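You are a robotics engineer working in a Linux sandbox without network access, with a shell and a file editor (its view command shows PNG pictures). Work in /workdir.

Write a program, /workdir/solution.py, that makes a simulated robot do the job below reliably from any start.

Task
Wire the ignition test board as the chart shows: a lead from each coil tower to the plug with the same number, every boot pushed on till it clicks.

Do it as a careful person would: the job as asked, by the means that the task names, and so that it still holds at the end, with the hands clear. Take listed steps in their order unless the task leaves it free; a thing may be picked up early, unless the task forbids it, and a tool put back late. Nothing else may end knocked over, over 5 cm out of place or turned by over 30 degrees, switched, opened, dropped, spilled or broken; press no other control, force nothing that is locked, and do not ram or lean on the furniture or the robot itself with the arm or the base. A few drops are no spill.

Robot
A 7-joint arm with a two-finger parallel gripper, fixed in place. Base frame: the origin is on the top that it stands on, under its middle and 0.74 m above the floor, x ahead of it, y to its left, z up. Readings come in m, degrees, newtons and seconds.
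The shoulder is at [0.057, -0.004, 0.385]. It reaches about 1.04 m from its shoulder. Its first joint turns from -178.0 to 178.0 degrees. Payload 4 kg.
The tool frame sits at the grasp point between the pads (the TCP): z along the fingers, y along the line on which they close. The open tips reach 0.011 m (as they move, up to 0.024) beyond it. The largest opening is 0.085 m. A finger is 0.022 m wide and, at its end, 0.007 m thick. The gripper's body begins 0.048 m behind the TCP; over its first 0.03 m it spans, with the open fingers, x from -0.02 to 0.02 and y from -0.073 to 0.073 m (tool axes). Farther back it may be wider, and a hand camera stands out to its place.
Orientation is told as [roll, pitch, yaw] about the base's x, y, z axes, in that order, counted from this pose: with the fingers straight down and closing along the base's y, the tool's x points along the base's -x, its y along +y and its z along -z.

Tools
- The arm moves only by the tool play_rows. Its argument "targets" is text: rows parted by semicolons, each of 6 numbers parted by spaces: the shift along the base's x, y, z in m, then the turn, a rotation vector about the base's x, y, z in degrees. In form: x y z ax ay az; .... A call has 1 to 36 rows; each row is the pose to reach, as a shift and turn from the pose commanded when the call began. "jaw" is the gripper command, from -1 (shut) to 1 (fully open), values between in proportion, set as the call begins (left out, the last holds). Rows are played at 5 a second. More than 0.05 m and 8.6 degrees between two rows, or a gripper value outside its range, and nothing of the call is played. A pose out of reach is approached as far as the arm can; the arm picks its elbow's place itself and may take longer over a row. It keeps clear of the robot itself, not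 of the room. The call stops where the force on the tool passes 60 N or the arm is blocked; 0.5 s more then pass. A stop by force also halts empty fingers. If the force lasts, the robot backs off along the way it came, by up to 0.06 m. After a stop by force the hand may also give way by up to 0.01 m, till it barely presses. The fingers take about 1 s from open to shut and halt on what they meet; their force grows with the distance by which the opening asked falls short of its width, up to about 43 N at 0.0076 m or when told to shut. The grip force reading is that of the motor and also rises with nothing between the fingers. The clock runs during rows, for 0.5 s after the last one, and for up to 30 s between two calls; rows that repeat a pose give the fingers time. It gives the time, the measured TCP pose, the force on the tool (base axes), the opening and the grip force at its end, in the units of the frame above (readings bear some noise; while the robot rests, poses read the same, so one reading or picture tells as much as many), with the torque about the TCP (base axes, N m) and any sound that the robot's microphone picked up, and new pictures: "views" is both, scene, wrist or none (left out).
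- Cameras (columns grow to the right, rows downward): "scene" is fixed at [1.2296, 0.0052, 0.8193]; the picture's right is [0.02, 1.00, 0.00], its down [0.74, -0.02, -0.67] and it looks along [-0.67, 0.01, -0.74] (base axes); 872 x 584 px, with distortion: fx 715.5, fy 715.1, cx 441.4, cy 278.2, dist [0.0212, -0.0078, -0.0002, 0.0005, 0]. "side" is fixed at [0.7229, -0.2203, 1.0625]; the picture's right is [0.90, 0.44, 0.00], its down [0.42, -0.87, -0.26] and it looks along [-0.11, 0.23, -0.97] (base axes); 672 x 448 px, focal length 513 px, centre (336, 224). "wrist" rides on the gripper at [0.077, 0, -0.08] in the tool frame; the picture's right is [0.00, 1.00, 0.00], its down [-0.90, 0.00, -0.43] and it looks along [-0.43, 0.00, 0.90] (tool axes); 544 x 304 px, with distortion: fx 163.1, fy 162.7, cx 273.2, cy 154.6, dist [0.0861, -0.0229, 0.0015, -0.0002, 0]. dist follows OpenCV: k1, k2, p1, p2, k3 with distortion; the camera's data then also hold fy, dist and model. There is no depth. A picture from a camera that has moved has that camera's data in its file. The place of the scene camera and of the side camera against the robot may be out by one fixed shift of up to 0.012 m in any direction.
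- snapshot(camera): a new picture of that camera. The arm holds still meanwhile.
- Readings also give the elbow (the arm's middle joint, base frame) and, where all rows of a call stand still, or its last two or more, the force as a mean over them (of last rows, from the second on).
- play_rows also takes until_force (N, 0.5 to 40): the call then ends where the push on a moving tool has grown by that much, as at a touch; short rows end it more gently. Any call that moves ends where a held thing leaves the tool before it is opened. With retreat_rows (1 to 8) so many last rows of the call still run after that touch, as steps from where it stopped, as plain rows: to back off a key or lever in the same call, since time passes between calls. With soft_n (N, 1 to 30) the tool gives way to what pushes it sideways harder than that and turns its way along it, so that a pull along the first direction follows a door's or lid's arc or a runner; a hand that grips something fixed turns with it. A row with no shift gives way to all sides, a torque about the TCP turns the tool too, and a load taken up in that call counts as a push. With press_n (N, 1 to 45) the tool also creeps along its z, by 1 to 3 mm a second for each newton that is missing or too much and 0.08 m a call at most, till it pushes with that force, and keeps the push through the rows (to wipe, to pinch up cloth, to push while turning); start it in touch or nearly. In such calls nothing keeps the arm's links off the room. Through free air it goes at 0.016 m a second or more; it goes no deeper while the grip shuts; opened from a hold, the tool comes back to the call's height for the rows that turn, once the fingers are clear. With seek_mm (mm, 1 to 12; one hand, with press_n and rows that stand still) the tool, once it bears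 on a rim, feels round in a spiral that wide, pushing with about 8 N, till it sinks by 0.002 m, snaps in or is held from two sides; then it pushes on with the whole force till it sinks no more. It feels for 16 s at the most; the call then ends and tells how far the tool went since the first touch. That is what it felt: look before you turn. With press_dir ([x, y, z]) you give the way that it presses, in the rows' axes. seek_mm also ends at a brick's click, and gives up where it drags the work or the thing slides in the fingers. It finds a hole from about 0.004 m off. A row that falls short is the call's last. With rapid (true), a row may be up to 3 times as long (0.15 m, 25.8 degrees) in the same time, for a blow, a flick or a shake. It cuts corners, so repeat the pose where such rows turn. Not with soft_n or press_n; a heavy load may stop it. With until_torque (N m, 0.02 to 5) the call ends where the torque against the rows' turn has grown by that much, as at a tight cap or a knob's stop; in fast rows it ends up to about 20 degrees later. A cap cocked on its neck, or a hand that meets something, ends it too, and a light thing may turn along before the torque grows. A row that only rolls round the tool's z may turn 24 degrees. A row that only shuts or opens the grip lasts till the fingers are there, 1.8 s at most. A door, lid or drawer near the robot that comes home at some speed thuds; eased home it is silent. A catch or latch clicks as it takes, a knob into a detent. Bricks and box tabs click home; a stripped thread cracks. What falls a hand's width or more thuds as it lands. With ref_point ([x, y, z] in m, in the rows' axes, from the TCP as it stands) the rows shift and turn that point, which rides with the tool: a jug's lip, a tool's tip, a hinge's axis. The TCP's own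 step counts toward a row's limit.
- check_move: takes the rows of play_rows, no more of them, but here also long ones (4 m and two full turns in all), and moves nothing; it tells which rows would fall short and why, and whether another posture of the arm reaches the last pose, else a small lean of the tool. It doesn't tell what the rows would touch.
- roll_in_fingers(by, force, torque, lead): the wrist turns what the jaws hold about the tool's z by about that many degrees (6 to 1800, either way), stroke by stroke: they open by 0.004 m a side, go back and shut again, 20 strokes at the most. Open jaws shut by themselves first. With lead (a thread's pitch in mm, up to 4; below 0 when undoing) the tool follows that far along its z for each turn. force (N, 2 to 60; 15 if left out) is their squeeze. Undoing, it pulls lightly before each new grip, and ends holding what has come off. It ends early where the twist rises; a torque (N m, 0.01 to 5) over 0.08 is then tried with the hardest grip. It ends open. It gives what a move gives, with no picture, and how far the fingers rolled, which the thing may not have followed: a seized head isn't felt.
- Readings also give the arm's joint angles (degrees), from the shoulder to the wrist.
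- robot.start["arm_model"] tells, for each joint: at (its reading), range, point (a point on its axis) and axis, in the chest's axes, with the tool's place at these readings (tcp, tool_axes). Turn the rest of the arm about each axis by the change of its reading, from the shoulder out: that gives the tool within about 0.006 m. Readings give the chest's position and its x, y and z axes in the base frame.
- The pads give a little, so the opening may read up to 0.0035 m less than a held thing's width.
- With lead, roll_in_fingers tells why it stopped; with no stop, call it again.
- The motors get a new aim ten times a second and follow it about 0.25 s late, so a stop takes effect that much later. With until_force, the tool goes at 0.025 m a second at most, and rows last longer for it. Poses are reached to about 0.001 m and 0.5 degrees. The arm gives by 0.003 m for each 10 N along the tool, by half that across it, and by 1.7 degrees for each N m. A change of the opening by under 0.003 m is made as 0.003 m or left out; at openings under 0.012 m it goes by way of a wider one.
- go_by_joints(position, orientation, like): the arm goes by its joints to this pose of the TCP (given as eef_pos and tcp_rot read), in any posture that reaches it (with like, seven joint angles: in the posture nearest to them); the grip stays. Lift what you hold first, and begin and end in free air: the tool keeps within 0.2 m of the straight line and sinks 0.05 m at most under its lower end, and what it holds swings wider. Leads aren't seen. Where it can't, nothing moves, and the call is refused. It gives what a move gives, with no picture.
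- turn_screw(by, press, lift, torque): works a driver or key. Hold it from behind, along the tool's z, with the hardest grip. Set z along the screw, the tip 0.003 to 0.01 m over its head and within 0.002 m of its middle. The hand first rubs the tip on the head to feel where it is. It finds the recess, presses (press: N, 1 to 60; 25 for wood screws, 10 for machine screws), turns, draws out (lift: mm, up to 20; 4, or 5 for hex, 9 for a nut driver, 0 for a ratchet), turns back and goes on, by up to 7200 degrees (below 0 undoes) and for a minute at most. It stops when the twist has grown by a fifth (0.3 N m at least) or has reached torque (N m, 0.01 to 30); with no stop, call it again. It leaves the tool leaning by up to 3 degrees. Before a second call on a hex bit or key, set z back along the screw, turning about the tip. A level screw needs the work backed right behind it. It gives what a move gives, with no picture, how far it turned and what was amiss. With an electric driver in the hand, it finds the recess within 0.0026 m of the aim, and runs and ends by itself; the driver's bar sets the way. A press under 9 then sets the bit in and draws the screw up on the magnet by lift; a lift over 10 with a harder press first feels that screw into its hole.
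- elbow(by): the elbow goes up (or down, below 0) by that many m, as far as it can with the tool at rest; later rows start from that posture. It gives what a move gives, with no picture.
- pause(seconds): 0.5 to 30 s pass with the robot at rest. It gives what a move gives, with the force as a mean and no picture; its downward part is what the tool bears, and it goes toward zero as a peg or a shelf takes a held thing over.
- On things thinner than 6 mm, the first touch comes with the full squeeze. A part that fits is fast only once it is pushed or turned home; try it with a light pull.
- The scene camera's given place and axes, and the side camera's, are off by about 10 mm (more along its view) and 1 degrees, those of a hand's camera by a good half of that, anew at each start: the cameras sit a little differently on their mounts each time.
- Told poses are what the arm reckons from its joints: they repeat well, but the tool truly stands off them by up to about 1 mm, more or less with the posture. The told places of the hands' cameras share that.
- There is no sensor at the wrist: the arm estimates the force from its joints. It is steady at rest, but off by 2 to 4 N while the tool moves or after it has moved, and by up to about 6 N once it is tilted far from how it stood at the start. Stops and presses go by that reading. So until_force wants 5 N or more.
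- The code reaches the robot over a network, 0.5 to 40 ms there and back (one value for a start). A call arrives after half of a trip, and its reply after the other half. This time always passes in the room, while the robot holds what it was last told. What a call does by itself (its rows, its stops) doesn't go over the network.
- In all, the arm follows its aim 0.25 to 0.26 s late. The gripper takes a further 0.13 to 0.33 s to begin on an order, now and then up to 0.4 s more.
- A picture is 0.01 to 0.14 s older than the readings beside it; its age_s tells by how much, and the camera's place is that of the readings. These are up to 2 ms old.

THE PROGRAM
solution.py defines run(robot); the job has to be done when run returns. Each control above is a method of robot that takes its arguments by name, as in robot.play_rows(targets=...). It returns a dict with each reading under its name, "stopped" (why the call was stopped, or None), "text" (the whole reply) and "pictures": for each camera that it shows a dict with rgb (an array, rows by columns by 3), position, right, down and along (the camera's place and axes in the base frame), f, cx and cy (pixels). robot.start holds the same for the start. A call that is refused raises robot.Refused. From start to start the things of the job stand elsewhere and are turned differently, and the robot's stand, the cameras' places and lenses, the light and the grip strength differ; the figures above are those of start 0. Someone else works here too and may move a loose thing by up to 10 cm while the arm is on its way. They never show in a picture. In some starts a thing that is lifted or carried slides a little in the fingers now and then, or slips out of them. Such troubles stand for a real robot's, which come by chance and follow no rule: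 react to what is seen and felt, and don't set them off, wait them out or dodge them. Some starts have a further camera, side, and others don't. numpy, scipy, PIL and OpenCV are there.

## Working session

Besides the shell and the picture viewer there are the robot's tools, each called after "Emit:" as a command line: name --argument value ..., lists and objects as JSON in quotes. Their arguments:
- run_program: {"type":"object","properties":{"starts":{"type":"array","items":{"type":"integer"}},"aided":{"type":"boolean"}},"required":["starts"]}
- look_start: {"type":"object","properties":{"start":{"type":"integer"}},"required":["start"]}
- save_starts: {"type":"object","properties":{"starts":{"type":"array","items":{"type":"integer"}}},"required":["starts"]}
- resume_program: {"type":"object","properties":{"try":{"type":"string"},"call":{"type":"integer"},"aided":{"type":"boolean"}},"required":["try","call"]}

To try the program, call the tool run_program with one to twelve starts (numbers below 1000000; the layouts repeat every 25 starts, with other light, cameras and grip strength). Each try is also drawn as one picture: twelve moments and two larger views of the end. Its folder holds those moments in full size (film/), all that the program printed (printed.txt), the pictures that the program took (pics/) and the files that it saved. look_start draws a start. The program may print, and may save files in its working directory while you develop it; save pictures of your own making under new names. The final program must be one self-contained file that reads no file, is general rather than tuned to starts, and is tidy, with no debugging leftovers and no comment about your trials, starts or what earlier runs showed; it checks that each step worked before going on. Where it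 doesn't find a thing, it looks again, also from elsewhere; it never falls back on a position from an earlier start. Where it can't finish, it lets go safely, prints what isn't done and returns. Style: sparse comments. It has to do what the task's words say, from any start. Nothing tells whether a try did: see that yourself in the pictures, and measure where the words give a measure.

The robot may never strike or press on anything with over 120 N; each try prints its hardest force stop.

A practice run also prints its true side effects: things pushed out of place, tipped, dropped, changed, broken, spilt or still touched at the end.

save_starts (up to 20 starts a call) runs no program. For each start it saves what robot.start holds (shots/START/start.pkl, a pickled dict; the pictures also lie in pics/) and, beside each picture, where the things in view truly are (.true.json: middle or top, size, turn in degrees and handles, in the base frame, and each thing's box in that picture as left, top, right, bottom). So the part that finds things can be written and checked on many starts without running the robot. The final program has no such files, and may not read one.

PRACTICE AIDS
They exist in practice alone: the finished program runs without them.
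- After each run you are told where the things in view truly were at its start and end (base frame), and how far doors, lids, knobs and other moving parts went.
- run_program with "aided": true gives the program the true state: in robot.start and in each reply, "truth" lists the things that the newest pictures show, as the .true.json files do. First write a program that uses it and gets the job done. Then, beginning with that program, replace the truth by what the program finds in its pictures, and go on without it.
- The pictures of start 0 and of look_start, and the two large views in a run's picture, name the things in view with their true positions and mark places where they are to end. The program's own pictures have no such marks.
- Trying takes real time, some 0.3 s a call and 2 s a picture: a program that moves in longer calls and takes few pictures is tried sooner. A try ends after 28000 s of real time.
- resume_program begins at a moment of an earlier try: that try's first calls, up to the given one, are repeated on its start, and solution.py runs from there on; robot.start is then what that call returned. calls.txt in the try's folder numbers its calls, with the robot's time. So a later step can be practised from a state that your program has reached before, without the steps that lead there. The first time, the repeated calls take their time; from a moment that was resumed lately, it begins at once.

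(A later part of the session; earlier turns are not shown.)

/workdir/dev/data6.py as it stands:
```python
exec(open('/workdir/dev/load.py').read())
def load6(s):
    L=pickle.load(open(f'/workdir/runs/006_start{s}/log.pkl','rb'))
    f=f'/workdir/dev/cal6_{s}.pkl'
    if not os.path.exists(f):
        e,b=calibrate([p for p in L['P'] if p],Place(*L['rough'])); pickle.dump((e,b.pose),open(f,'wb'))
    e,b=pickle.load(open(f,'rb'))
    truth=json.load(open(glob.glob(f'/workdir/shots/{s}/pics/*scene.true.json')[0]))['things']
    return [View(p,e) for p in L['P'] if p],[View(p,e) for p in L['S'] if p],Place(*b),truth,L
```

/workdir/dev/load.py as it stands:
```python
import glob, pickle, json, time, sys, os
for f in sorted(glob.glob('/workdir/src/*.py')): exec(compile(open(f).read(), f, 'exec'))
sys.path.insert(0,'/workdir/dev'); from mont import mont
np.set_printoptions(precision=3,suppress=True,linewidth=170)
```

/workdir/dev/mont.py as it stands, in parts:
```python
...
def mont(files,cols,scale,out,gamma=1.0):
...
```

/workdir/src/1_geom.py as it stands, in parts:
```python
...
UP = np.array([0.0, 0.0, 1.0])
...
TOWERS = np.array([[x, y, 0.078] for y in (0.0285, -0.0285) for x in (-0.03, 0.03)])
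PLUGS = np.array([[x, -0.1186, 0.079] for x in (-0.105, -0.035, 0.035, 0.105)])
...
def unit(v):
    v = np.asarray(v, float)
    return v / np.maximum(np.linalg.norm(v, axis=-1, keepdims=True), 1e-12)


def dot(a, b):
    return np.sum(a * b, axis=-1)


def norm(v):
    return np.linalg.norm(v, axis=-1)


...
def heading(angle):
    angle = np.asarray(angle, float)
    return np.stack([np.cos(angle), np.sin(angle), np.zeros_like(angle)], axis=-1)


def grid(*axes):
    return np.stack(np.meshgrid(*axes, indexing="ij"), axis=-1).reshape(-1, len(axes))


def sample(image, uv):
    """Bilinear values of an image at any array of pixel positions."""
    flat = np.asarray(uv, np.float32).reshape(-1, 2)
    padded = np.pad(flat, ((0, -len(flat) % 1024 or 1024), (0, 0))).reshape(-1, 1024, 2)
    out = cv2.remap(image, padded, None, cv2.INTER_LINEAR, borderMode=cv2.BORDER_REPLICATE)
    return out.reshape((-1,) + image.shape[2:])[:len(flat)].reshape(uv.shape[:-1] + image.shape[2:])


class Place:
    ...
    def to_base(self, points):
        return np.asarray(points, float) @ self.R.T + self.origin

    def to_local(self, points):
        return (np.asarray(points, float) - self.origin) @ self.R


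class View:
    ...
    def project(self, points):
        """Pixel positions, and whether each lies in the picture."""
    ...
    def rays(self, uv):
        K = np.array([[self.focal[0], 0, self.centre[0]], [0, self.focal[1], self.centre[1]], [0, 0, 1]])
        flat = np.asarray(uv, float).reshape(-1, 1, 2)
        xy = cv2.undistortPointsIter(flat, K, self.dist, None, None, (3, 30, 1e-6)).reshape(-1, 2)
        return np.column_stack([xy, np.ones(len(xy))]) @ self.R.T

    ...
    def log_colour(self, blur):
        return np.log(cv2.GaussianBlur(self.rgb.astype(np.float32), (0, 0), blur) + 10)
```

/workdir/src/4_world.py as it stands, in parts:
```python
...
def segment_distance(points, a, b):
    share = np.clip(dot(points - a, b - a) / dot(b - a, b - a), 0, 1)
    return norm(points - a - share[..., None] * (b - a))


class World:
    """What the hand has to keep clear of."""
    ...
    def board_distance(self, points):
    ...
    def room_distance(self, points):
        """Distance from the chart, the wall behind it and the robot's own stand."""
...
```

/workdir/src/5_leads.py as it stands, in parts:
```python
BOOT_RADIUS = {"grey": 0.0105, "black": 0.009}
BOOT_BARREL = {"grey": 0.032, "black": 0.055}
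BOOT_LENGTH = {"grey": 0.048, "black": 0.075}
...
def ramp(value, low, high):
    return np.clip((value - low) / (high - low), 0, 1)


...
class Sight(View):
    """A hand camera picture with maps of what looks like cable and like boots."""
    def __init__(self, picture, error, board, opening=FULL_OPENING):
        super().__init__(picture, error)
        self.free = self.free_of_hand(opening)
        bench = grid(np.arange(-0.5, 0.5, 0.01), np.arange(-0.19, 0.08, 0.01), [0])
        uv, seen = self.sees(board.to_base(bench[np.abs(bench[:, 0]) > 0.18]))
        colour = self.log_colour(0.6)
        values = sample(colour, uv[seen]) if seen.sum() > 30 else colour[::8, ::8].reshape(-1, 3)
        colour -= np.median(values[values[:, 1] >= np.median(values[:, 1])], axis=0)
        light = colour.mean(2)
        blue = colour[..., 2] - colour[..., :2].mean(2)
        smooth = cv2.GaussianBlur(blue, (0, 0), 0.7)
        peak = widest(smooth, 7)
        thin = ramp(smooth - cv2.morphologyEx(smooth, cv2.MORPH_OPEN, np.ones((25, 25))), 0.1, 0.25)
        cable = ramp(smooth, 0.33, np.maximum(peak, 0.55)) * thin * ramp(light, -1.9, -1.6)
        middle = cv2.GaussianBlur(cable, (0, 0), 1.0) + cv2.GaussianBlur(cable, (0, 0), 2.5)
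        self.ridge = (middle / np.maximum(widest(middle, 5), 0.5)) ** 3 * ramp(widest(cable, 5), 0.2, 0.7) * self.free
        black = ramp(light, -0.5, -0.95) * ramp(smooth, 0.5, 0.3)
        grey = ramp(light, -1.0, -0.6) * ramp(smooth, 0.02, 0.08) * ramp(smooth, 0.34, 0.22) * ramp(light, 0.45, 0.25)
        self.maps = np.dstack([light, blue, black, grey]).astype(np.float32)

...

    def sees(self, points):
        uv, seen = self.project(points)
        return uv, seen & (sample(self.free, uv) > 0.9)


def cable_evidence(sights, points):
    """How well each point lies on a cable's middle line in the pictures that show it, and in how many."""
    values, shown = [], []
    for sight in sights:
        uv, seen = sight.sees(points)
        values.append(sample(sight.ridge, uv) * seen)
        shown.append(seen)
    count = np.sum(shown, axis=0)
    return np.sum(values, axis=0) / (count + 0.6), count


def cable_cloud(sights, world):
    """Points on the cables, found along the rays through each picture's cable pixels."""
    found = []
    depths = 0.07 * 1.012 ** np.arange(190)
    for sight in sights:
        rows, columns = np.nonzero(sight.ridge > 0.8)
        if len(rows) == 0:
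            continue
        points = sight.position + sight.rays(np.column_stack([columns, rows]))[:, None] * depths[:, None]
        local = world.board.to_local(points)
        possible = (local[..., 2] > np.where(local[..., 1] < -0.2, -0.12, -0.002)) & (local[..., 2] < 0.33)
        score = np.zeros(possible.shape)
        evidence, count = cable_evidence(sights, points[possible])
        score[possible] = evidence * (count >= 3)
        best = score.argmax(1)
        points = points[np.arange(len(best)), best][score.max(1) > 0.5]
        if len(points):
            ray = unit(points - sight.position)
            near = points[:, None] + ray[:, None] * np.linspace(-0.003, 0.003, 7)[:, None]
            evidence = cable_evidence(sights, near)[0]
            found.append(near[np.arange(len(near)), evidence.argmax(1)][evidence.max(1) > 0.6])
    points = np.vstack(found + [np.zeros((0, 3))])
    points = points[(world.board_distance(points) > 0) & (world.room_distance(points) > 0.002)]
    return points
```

View /workdir/view/a.png

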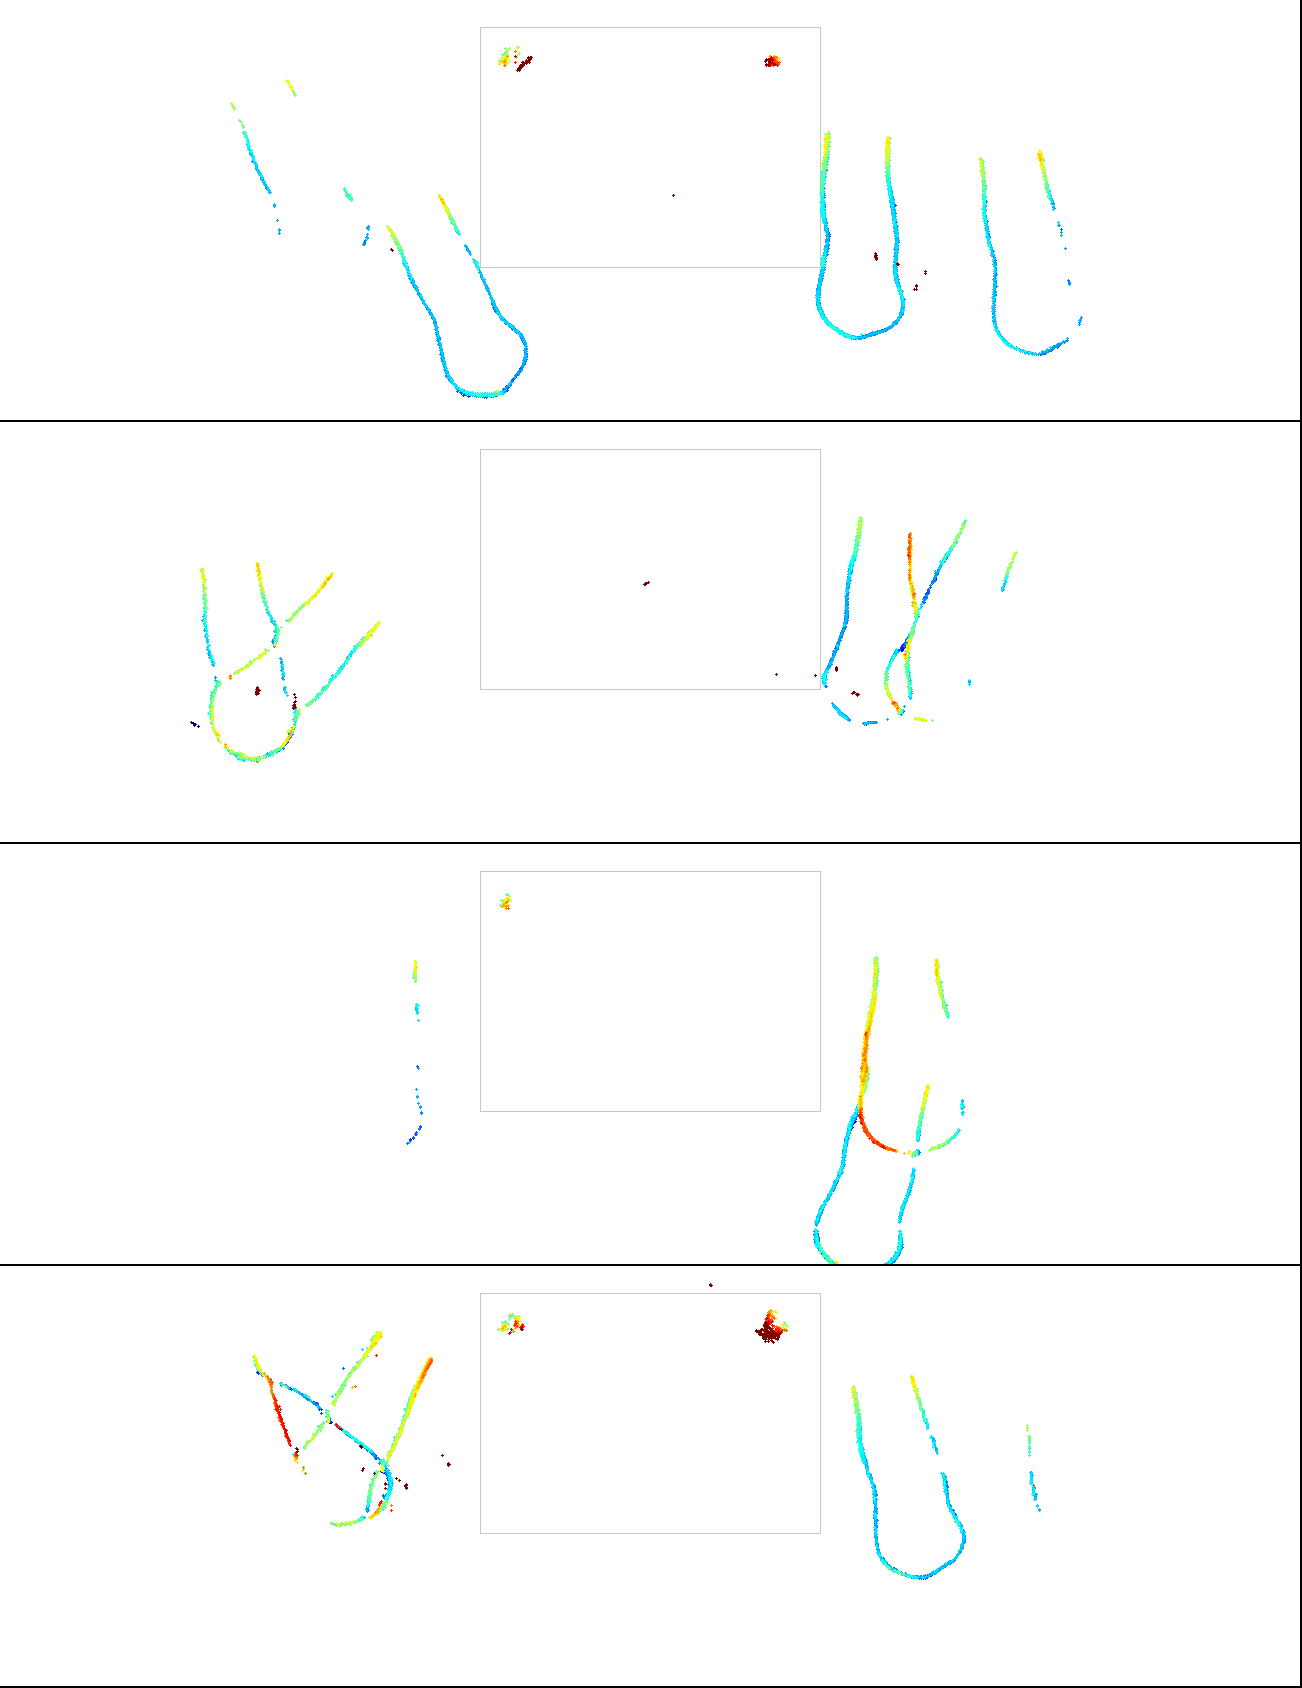

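View /workdir/view/b.png

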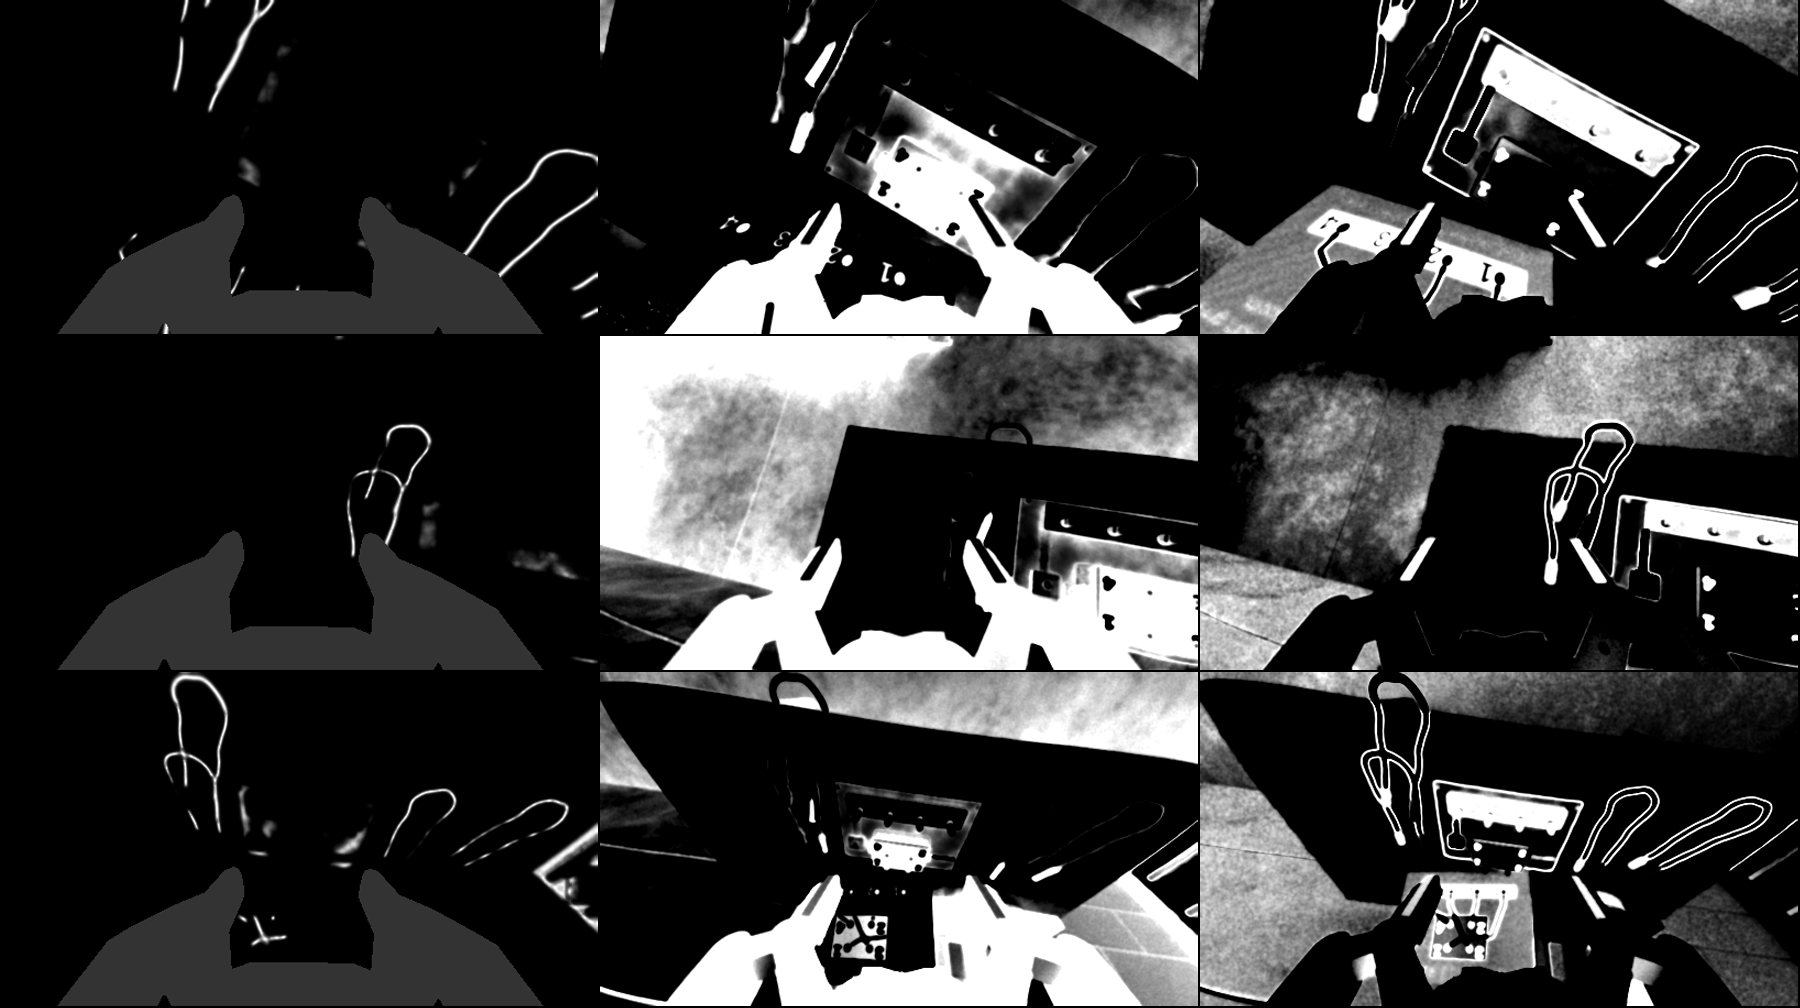

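```bash
cd /workdir && python3 - <<'EOF'
s=open('src/5_leads.py').read()
s=s[:s.index("    def sees(self, points):")]
s=s.replace("cable = ramp(smooth, 0.33, np.maximum(peak, 0.55))","cable = ramp(smooth, 0.35, np.maximum(peak, 0.6))")
s=s.replace("""        bench = grid(np.arange(-0.5, 0.5, 0.01), np.arange(-0.19, 0.08, 0.01), [0])
        uv, seen = self.sees(board.to_base(bench[np.abs(bench[:, 0]) > 0.18]))
        colour = self.log_colour(0.6)
        values = sample(colour, uv[seen]) if seen.sum() > 30 else""","""        bench = grid(np.arange(-0.5, 0.5, 0.01), np.arange(-0.19, 0.08, 0.01), [0])
        uv, weight = self.sees(board.to_base(bench[np.abs(bench[:, 0]) > 0.18]))
        colour = self.log_colour(0.6)
        values = sample(colour, uv[weight > 0]) if (weight > 0).sum() > 30 else""")
s+='''    def sees(self, points):
        """Pixel positions, and a weight that is zero where a point is hidden and falls with its distance."""
        uv, seen = self.project(points)
        return uv, seen * (sample(self.free, uv) > 0.9) * ramp(norm(points - self.position), 0.6, 0.33)


def cable_evidence(sights, points):
    """How well each point lies on a cable's middle line in the pictures that show it, and their number."""
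    total = count = 0
    for sight in sights:
        uv, weight = sight.sees(points)
        total, count = total + sample(sight.ridge, uv) * weight, count + weight
    return total / (count + 0.5), count


def cable_cloud(sights, world):
    """Points on the cables, found along the rays through each picture's cable pixels."""
    found = [np.zeros((0, 3))]
    depths = 0.07 * 1.012 ** np.arange(170)
    for sight in sights:
        rows, columns = np.nonzero(sight.ridge > 0.8)
        if len(rows) == 0:
            continue
        points = sight.position + sight.rays(np.column_stack([columns, rows]))[:, None] * depths[:, None]
        local = world.board.to_local(points)
        possible = (local[..., 2] > np.where(local[..., 1] < -0.2, -0.12, -0.002)) & (local[..., 2] < 0.3)
        score = np.zeros(possible.shape)
        evidence, count = cable_evidence(sights, points[possible])
        score[possible] = evidence * (count > 2.2)
        points = points[np.arange(len(score)), score.argmax(1)][score.max(1) > 0.45]
        near = points[:, None] + unit(points - sight.position)[:, None] * np.linspace(-0.003, 0.003, 7)[:, None]
        evidence = cable_evidence(sights, near)[0]
        found.append(near[np.arange(len(near)), evidence.argmax(1)][evidence.max(1, initial=0) > 0.55])
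    points = np.vstack(found)
    points = points[(world.board_distance(points) > 0) & (world.room_distance(points) > 0.002)]
    _, cell, count = np.unique(np.round(points / 0.003), axis=0, return_inverse=True, return_counts=True)
    points = np.column_stack([np.bincount(cell.ravel(), points[:, i]) / count for i in range(3)])
    return points[cKDTree(points).query_ball_point(points, 0.008, return_length=True) >= 4]


class Boot:
    def __init__(self, kind, mouth, axis, quality=1.0):
        self.kind, self.mouth, self.axis, self.quality = kind, mouth, axis, quality
        self.radius = BOOT_RADIUS[kind]
        self.tail = mouth - BOOT_LENGTH[kind] * axis
        self.middle = (mouth + self.tail) / 2

    def distance(self, points):
        ends = self.mouth - 0.6 * self.radius * self.axis, self.tail + 0.012 * self.axis
        return segment_distance(points, *ends) - self.radius


def boot_evidence(sights, kind, tails, axes):
    """How well boots with these tails and axes fit the pictures, by their colour, outline and cable."""
    length, barrel, radius = BOOT_LENGTH[kind], BOOT_BARREL[kind], BOOT_RADIUS[kind]
    stations = np.r_[0.006, 0.011, np.linspace(length - barrel + 0.002, length - 0.003, 5)]
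    radii = np.interp(stations, [0, length - barrel], [0.005, radius])[:, None]
    line = tails[:, None] + stations[:, None] * axes[:, None]
    mouths = tails + length * axes
    behind = tails[:, None] - np.array([0.003, 0.007, 0.012])[:, None] * axes[:, None]
    arc = np.radians([-40, 0, 40])[:, None]
    channel = 2 if kind == "black" else 3
    total = count = 0
    for sight in sights:
        ray = line[:, 3] - sight.position
        blur = 1.3 * norm(ray)[:, None, None] / sight.focal[0]
        ray = unit(ray)
        side = unit(np.cross(axes, ray))
        onward = np.cross(ray, side)
        bulge = np.cross(side, axes)
        bulge *= np.where(dot(bulge, onward) < 0, -1, 1)[:, None]
        rim = mouths[:, None] + radius * (np.cos(arc) * bulge[:, None] + np.sin(arc) * side[:, None])
        outline = np.concatenate([line + radii * side[:, None], line - radii * side[:, None], rim], 1)
        outward = np.stack([side] * 7 + [-side] * 7 + [onward] * 3, 1)
        uv, weight = sight.sees(np.concatenate([outline - blur * outward, outline + blur * outward, line, behind], 1))
        values = sample(sight.maps, uv)
        inside, outside, core = values[:, :17], values[:, 17:34], values[:, 34:41]
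        step = inside - outside
        lighter = np.maximum(-step[..., 0], 0) / 0.3 if kind == "black" else np.abs(step[..., 0]) / 0.5
        edge = np.hypot(lighter, step[..., 1] / (0.3 if kind == "black" else 0.12))
        edge = edge / (1 + edge) * (0.4 + 0.6 * inside[..., channel])
        joint = ramp(values[:, 41, 1] - core[:, 0, 1], 0, 0.6)
        score = (0.75 * edge[:, :14].mean(1) + 0.3 * edge[:, 14:].mean(1) + 0.25 * core[..., channel].mean(1)
                 + 0.1 * joint + 0.1 * sample(sight.ridge, uv[:, 41:]).mean(1) - 0.2 * ramp(core[:, :3, 1], 0.4, 0.7).mean(1))
        weight = weight[:, 34:].min(1)
        total, count = total + score * weight, count + weight
    return total / (count + 0.3) * ramp(count, 1.0, 2.2)


def fit_boot(sights, kind, tail, axis, spread=1.0, rounds=12):
    random = np.random.default_rng(0)
    half = BOOT_LENGTH[kind] / 2
    best = np.r_[tail + half * axis, half * axis]
    scale = np.diag([0.003] * 3 + [0.004] * 3) * spread
    for _ in range(rounds):
        tries = np.vstack([best, best + random.normal(size=(90, 6)) @ scale])
        axes = unit(tries[:, 3:])
        tries[:, 3:] = half * axes
        score = boot_evidence(sights, kind, tries[:, :3] - tries[:, 3:], axes)
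        elite = tries[np.argsort(-score)[:14]]
        scale = np.linalg.cholesky(0.6 * np.cov(elite.T) + 0.4 * scale.T @ scale + 1e-9 * np.eye(6)).T
        best = elite[:7].mean(0)
    axis = unit(best[3:])
    return Boot(kind, best[:3] + half * axis, axis, score.max())


def find_boots(sights, cloud):
    """The boots at the ends of the cables, the surest first."""
    if len(cloud) < 10:
        return []
    tangents = np.array([np.linalg.eigh(np.cov(cloud[near].T))[1][:, 2]
                         for near in cKDTree(cloud).query(cloud, 9)[1]])
    tails, axes = np.vstack([cloud, cloud]), np.vstack([tangents, -tangents])
    tails = tails + 0.002 * axes
    fits = []
    for kind in BOOT_LENGTH:
        score = boot_evidence(sights, kind, tails, axes)
        for _ in range(10):
            i = score.argmax()
            if score[i] < 0.2:
                break
            fits.append(fit_boot(sights, kind, tails[i], axes[i], 1.3, 6))
            score[(norm(tails - tails[i]) < 0.012) & (axes @ axes[i] > 0.6)] = 0
    fits = [fit_boot(sights, b.kind, b.tail, b.axis, 0.5) for b in fits if b.quality > 0.36]
    boots = []
    for boot in sorted(fits, key=lambda b: -b.quality):
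        if boot.quality > 0.45 and all(min(b.distance(boot.middle), boot.distance(b.middle)) > 0 for b in boots):
            boots.append(boot)
    return boots
'''
open('src/5_leads.py','w').write(s)
EOF
cat >> dev/data6.py <<'EOF'
def true_boots(things):
    out=[]
    for x in things:
        if 'boot' in x['name']:
            y=np.radians(x['yaw']+90); t=np.radians(x['tilt'])
            out.append(('black' if x['name'].startswith('long') else 'grey',np.array(x['centre']),heading(y),t,x.get('foot_top_z')))
    return out
def compare(boots,things):
    T=true_boots(things); used=set()
    for b in boots:
        k=min(range(len(T)),key=lambda i:norm(T[i][1]-b.middle)); kind,c,h,t,ft=T[k]
        d=b.middle-c
        if norm(d)>0.015 or kind!=b.kind: print('  FALSE',b.kind,b.middle,b.axis,round(b.quality,2),round(norm(d),3)); continue
        used.add(k); h=h*np.sign(h@b.axis)
        s=unit(np.cross(b.axis,UP)); u=np.cross(s,b.axis)
        print(f'  {b.kind:5} q {b.quality:.2f} along {d@b.axis*1e3:5.1f} side {d@s*1e3:5.1f} up {d@u*1e3:5.1f} yaw {np.degrees(np.arcsin(np.cross(h,unit(b.axis*[1,1,0]))[2])):5.1f} tilt {np.degrees(np.arccos(abs(b.axis[2]))):.0f}/{np.degrees(t):.0f} z {c[2]}')
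    return [T[i][:2] for i in range(len(T)) if i not in used]
def top(pts,b,boots=(),lines=(),zmax=.02):
    im=np.full((460,1300,3),255,'uint8')
    l=b.to_local(pts)
    f=lambda p:(int(650+p[0]*1000),int(140-p[1]*1000))
    cv2.rectangle(im,f((-.17,-.167)),f((.17,.073)),(200,200,200))
    for p in np.vstack([TOWERS,PLUGS]): cv2.circle(im,f(p),6,(200,160,0),1)
    for p in l[np.argsort(l[:,2])]:
        c=cv2.applyColorMap(np.uint8([[np.clip((p[2]+.004)/(zmax+.004),0,1)*255]]),cv2.COLORMAP_JET)[0,0][::-1]
        cv2.circle(im,f(p),2,tuple(int(x) for x in c),-1)
    for x in boots:
        cv2.line(im,f(b.to_local(x.tail)),f(b.to_local(x.mouth)),(0,0,0) if x.kind=='black' else (150,150,150),9)
    for i,x in enumerate(lines):
        cv2.polylines(im,[np.int32([f(p) for p in b.to_local(x)])],False,[(255,0,255),(0,0,0),(0,120,0),(120,60,0)][i%4],1)
    return im
EOF
cat > /tmp/v.py <<'EOF'
exec(open('dev/data6.py').read())
ims=[]
for s in (0,1,5,12):
    P,S,b,t,L=load6(s)
    V=[Sight(v.picture,pickle.load(open(f'dev/cal6_{s}.pkl','rb'))[0],b) for v in P+S]
    w=World(b)
    t2=time.time()
    pts=cable_cloud(V,w); t3=time.time()
    boots=find_boots(V,pts)
    print(s,len(pts),t3-t2,time.time()-t3)
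    print('  missed',compare(boots,t))
    ims.append(top(pts,b,boots))
mont(ims,2,0.7,'view/a.png')
EOF
python3 /tmp/v.py
```

```text
0 1037 1.5012383460998535 2.469972610473633
  black q 1.11 along  -0.6 side  -0.8 up  -0.4 yaw   0.5 tilt 89/90 z 0.009
  black q 1.09 along  -0.6 side  -0.2 up  -0.8 yaw   0.1 tilt 89/90 z 0.009
  grey  q 0.91 along  -0.9 side  -0.5 up   0.9 yaw  -1.0 tilt 88/90 z 0.011
  black q 0.85 along   1.3 side  -0.1 up  -5.4 yaw   5.4 tilt 84/90 z 0.009
  grey  q 0.85 along  -2.6 side  -1.5 up   1.8 yaw   0.1 tilt 88/90 z 0.011
  grey  q 0.81 along  -2.3 side  -0.6 up   1.1 yaw  -1.7 tilt 89/90 z 0.011
  FALSE grey [ 0.481 -0.082  0.003] [ 0.994  0.026 -0.106] 0.56 0.104
  FALSE grey [0.756 0.13  0.004] [ 0.779 -0.626  0.034] 0.53 0.202
  FALSE black [ 0.624 -0.14   0.001] [ 0.724  0.687 -0.06 ] 0.46 0.257
  missed [('black', array([ 0.155, -0.14 ,  0.009])), ('grey', array([ 0.185, -0.086,  0.011]))]
1 700 1.260331630706787 2.498678684234619
  black q 1.08 along  -0.2 side  -0.9 up  -1.7 yaw   0.3 tilt 88/90 z 0.009
  black q 1.02 along  -2.9 side  -1.3 up  -1.2 yaw   1.2 tilt 87/88 z 0.01
  grey  q 0.84 along  -4.9 side   1.5 up   1.1 yaw  -0.9 tilt 90/90 z 0.011
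  grey  q 0.82 along  -1.4 side  -0.5 up   1.0 yaw  -1.5 tilt 89/86 z 0.012
  black q 0.80 along  -1.4 side  -2.5 up   1.4 yaw  -0.3 tilt 89/90 z 0.009
  FALSE grey [0.352 0.142 0.006] [0.618 0.78  0.092] 0.63 0.177
  FALSE grey [0.372 0.065 0.004] [-0.882 -0.468 -0.053] 0.55 0.158
  FALSE grey [0.357 0.147 0.038] [ 0.297 -0.276 -0.914] 0.5 0.186
  FALSE grey [0.256 0.067 0.018] [-0.762 -0.588  0.27 ] 0.46 0.056
  missed [('black', array([ 0.742, -0.464,  0.009])), ('grey', array([ 0.707, -0.421,  0.011])), ('grey', array([0.15 , 0.121, 0.011]))]
5 1015 1.3259639739990234 2.461577892303467
  black q 1.07 along  -1.7 side  -1.0 up  -1.4 yaw  -0.7 tilt 87/90 z 0.009
  black q 0.91 along  -1.7 side  -0.6 up   0.6 yaw  -2.0 tilt 87/90 z 0.009
  grey  q 0.85 along  -3.3 side  -0.4 up   1.6 yaw  -0.3 tilt 87/90 z 0.011
  grey  q 0.83 along  -2.4 side  -0.5 up   0.9 yaw   0.3 tilt 87/90 z 0.011
  FALSE grey [ 0.349  0.65  -0.001] [ 0.861  0.214 -0.462] 0.67 0.02
  black q 0.63 along   0.2 side  -8.9 up  -9.3 yaw  27.4 tilt 57/90 z 0.009
  FALSE grey [0.442 0.554 0.009] [-0.889  0.406  0.211] 0.55 0.118
  FALSE grey [ 0.428  0.571 -0.012] [ 0.366  0.375 -0.852] 0.5 0.101
  FALSE grey [0.434 0.616 0.03 ] [-0.642  0.121  0.757] 0.5 0.083
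  FALSE grey [0.432 0.547 0.024] [-0.733  0.149  0.664] 0.45 0.111
  missed [('black', array([ 0.225, -0.067,  0.009])), ('grey', array([ 0.265, -0.021,  0.011])), ('black', array([0.208, 0.058, 0.009])), ('grey', array([0.224, 0.117, 0.011]))]
12 1052 1.058175802230835 2.166199207305908
  black q 1.14 along  -1.5 side  -0.3 up  -1.7 yaw  -0.9 tilt 88/88 z 0.01
  black q 1.12 along  -1.2 side  -1.5 up  -0.3 yaw  -0.0 tilt 89/90 z 0.009
  grey  q 0.94 along  -1.2 side  -0.3 up   1.5 yaw  -1.6 tilt 90/87 z 0.012
  grey  q 0.86 along  -1.4 side  -1.3 up   1.8 yaw  -1.0 tilt 87/90 z 0.011
  FALSE black [ 0.362 -0.105  0.011] [-0.326  0.936 -0.13 ] 0.53 0.025
  FALSE grey [0.395 0.12  0.001] [ 0.518  0.849 -0.103] 0.48 0.172
  missed [('black', array([ 0.78 , -0.538,  0.013])), ('grey', array([ 0.752, -0.534,  0.011])), ('black', array([0.239, 0.05 , 0.009])), ('grey', array([0.197, 0.095, 0.011]))]
```

View /workdir/view/a.png

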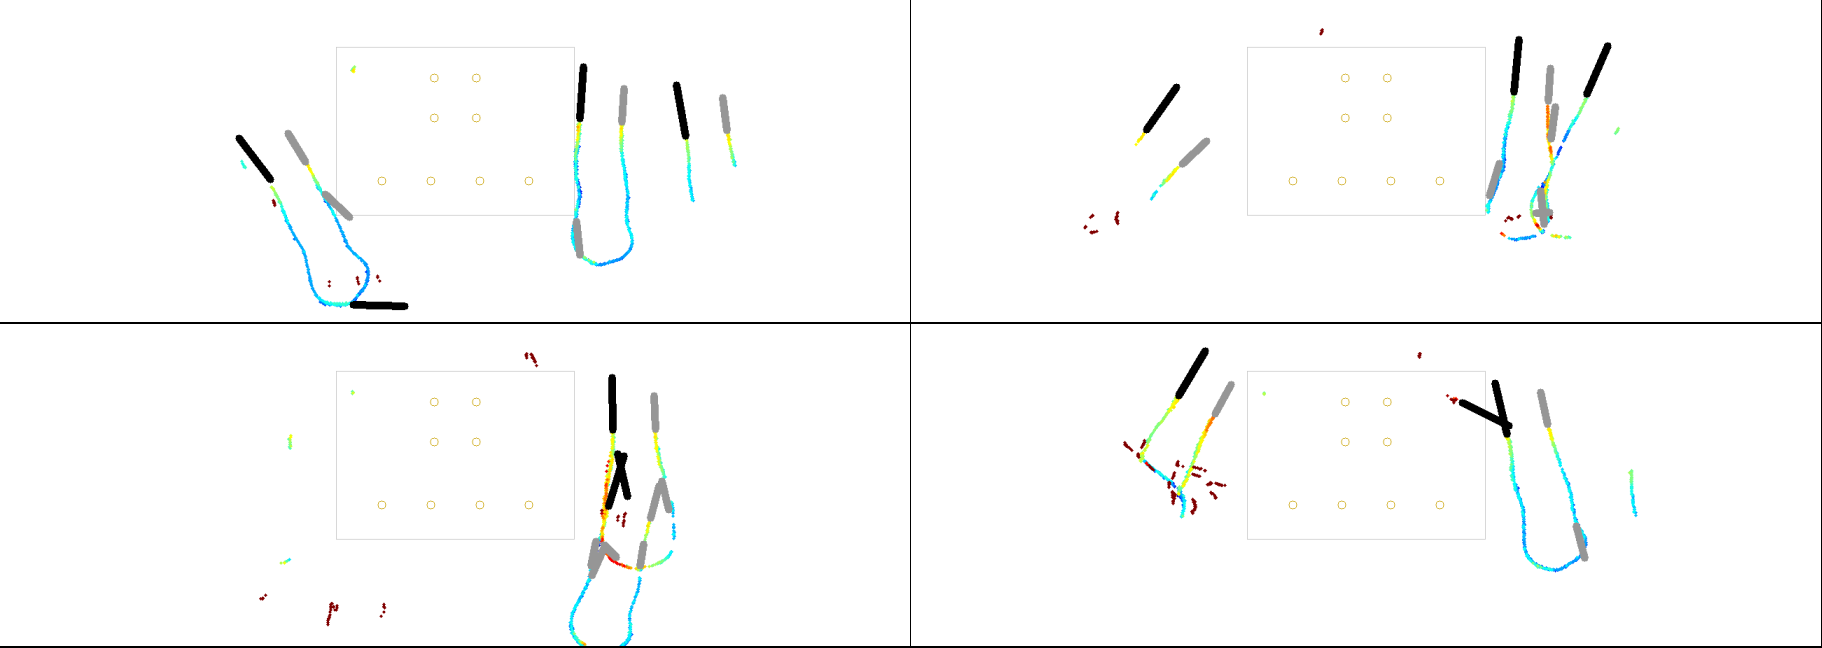

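```bash
cd /workdir
python3 - <<'EOF'
import pickle
s=pickle.load(open('/workdir/shots/0/start.pkl','rb')); print(s['arm_model']['range']); print(s.keys())
EOF
grep -n -i -m5 "check_move" -r runs/*/calls.txt | head; sed -n 1,12p runs/004_start8/calls.txt | cut -c1-260; grep -n -A12 "snap" runs/004_start8/printed.txt | cut -c1-400 | head -40
```

```text
[[-175.0, 175.0], [-126.0, 126.0], [-175.0, 175.0], [2.0, 145.0], [-175.0, 175.0], [-117.0, 117.0], [-175.0, 175.0]]
dict_keys(['stopped', 'text', 'clock', 'eef_pos', 'tcp_rot', 'contact_force', 'ft_torque', 'grip_width', 'grasp_force', 'joint angles', 'elbow', 'chest position', 'chest axes', 'pictures', 'arm_model'])
1 0.8 s play_rows
2 4.0 s go_by_joints
3 4.0 s snapshot
4 4.1 s snapshot
5 4.1 s snapshot
6 5.4 s play_rows
7 7.1 s play_rows
8 7.2 s snapshot
9 7.2 s snapshot
10 7.2 s snapshot
11 9.2 s play_rows
12 9.2 s snapshot
41:heard: snap
42-clock: 21.7
43-eef_pos: [0.4354, -0.1922, 0.0883]
44-tcp_rot: [-0.1, -45.6, 161.9]
45-contact_force: [1.4, 1.5, 25.7]
46-ft_torque: [0.4, 0.22, 0.05]
47-grip_width: 0.0224
48-grasp_force: 25.0
49-joint angles: [-30.9, 74.4, -16.6, 57.1, 16.9, 96.6, -4.1]
50-elbow: [0.404, -0.2128, 0.5]
51-joints allow a turn about the tool's z of: [210.0, -200.0]
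52-chest position: [-0.0001, 0.0, 0.3848]
53-chest axes: [[1.0, 0.0, 0.0003], [0.0, 1.0, -0.0001], [-0.0003, 0.0001, 1.0]]
54:heard: snap
55-mouth [ 0.00096965  0.00021221 -0.01853883]
56-[('l', [0.661, -0.483, 0.009], 137.0, 90), ('s', [0.626, -0.432, 0.011], 137.0, 90), ('l', [0.508, -0.201, 0.038], -111.0, 52), ('s', [0.421, -0.187, 0.084], -108.0, 0)]
57- stop None pos [0.4354, -0.1923, 0.0883] rot [-0.2, -45.6, 161.9] F [3.2, -0.7, 1.4] T [0.28, -0.14, 0.17] w 0.0423 q [-30.9, 74.3, -16.5, 57.2, 16.8, 96.5, -4.0] 
58-[('l', [0.661, -0.483, 0.009], 137.0, 90), ('s', [0.626, -0.432, 0.011], 137.0, 90), ('l', [0.508, -0.201, 0.038], -111.0, 52), ('s', [0.421, -0.187, 0.084], -108.0, 0)]
59- stop None pos [0.5029, -0.2146, 0.1465] rot [-0.4, -45.0, 162.0] F [0.7, -0.6, 2.0] T [0.1, -0.32, -0.2] w 0.0423 q [-27.0, 79.6, -15.4, 29.8, 16.3, 116.7, 0.9] 
60-clock: 25.8
61-eef_pos: [0.5029, -0.2146, 0.1465]
62-tcp_rot: [-0.4, -45.0, 162.0]
63-contact_force: [0.7, -0.6, 2.0]
64-ft_torque: [0.1, -0.32, -0.2]
65-grip_width: 0.0423
66-grasp_force: 0.0
```

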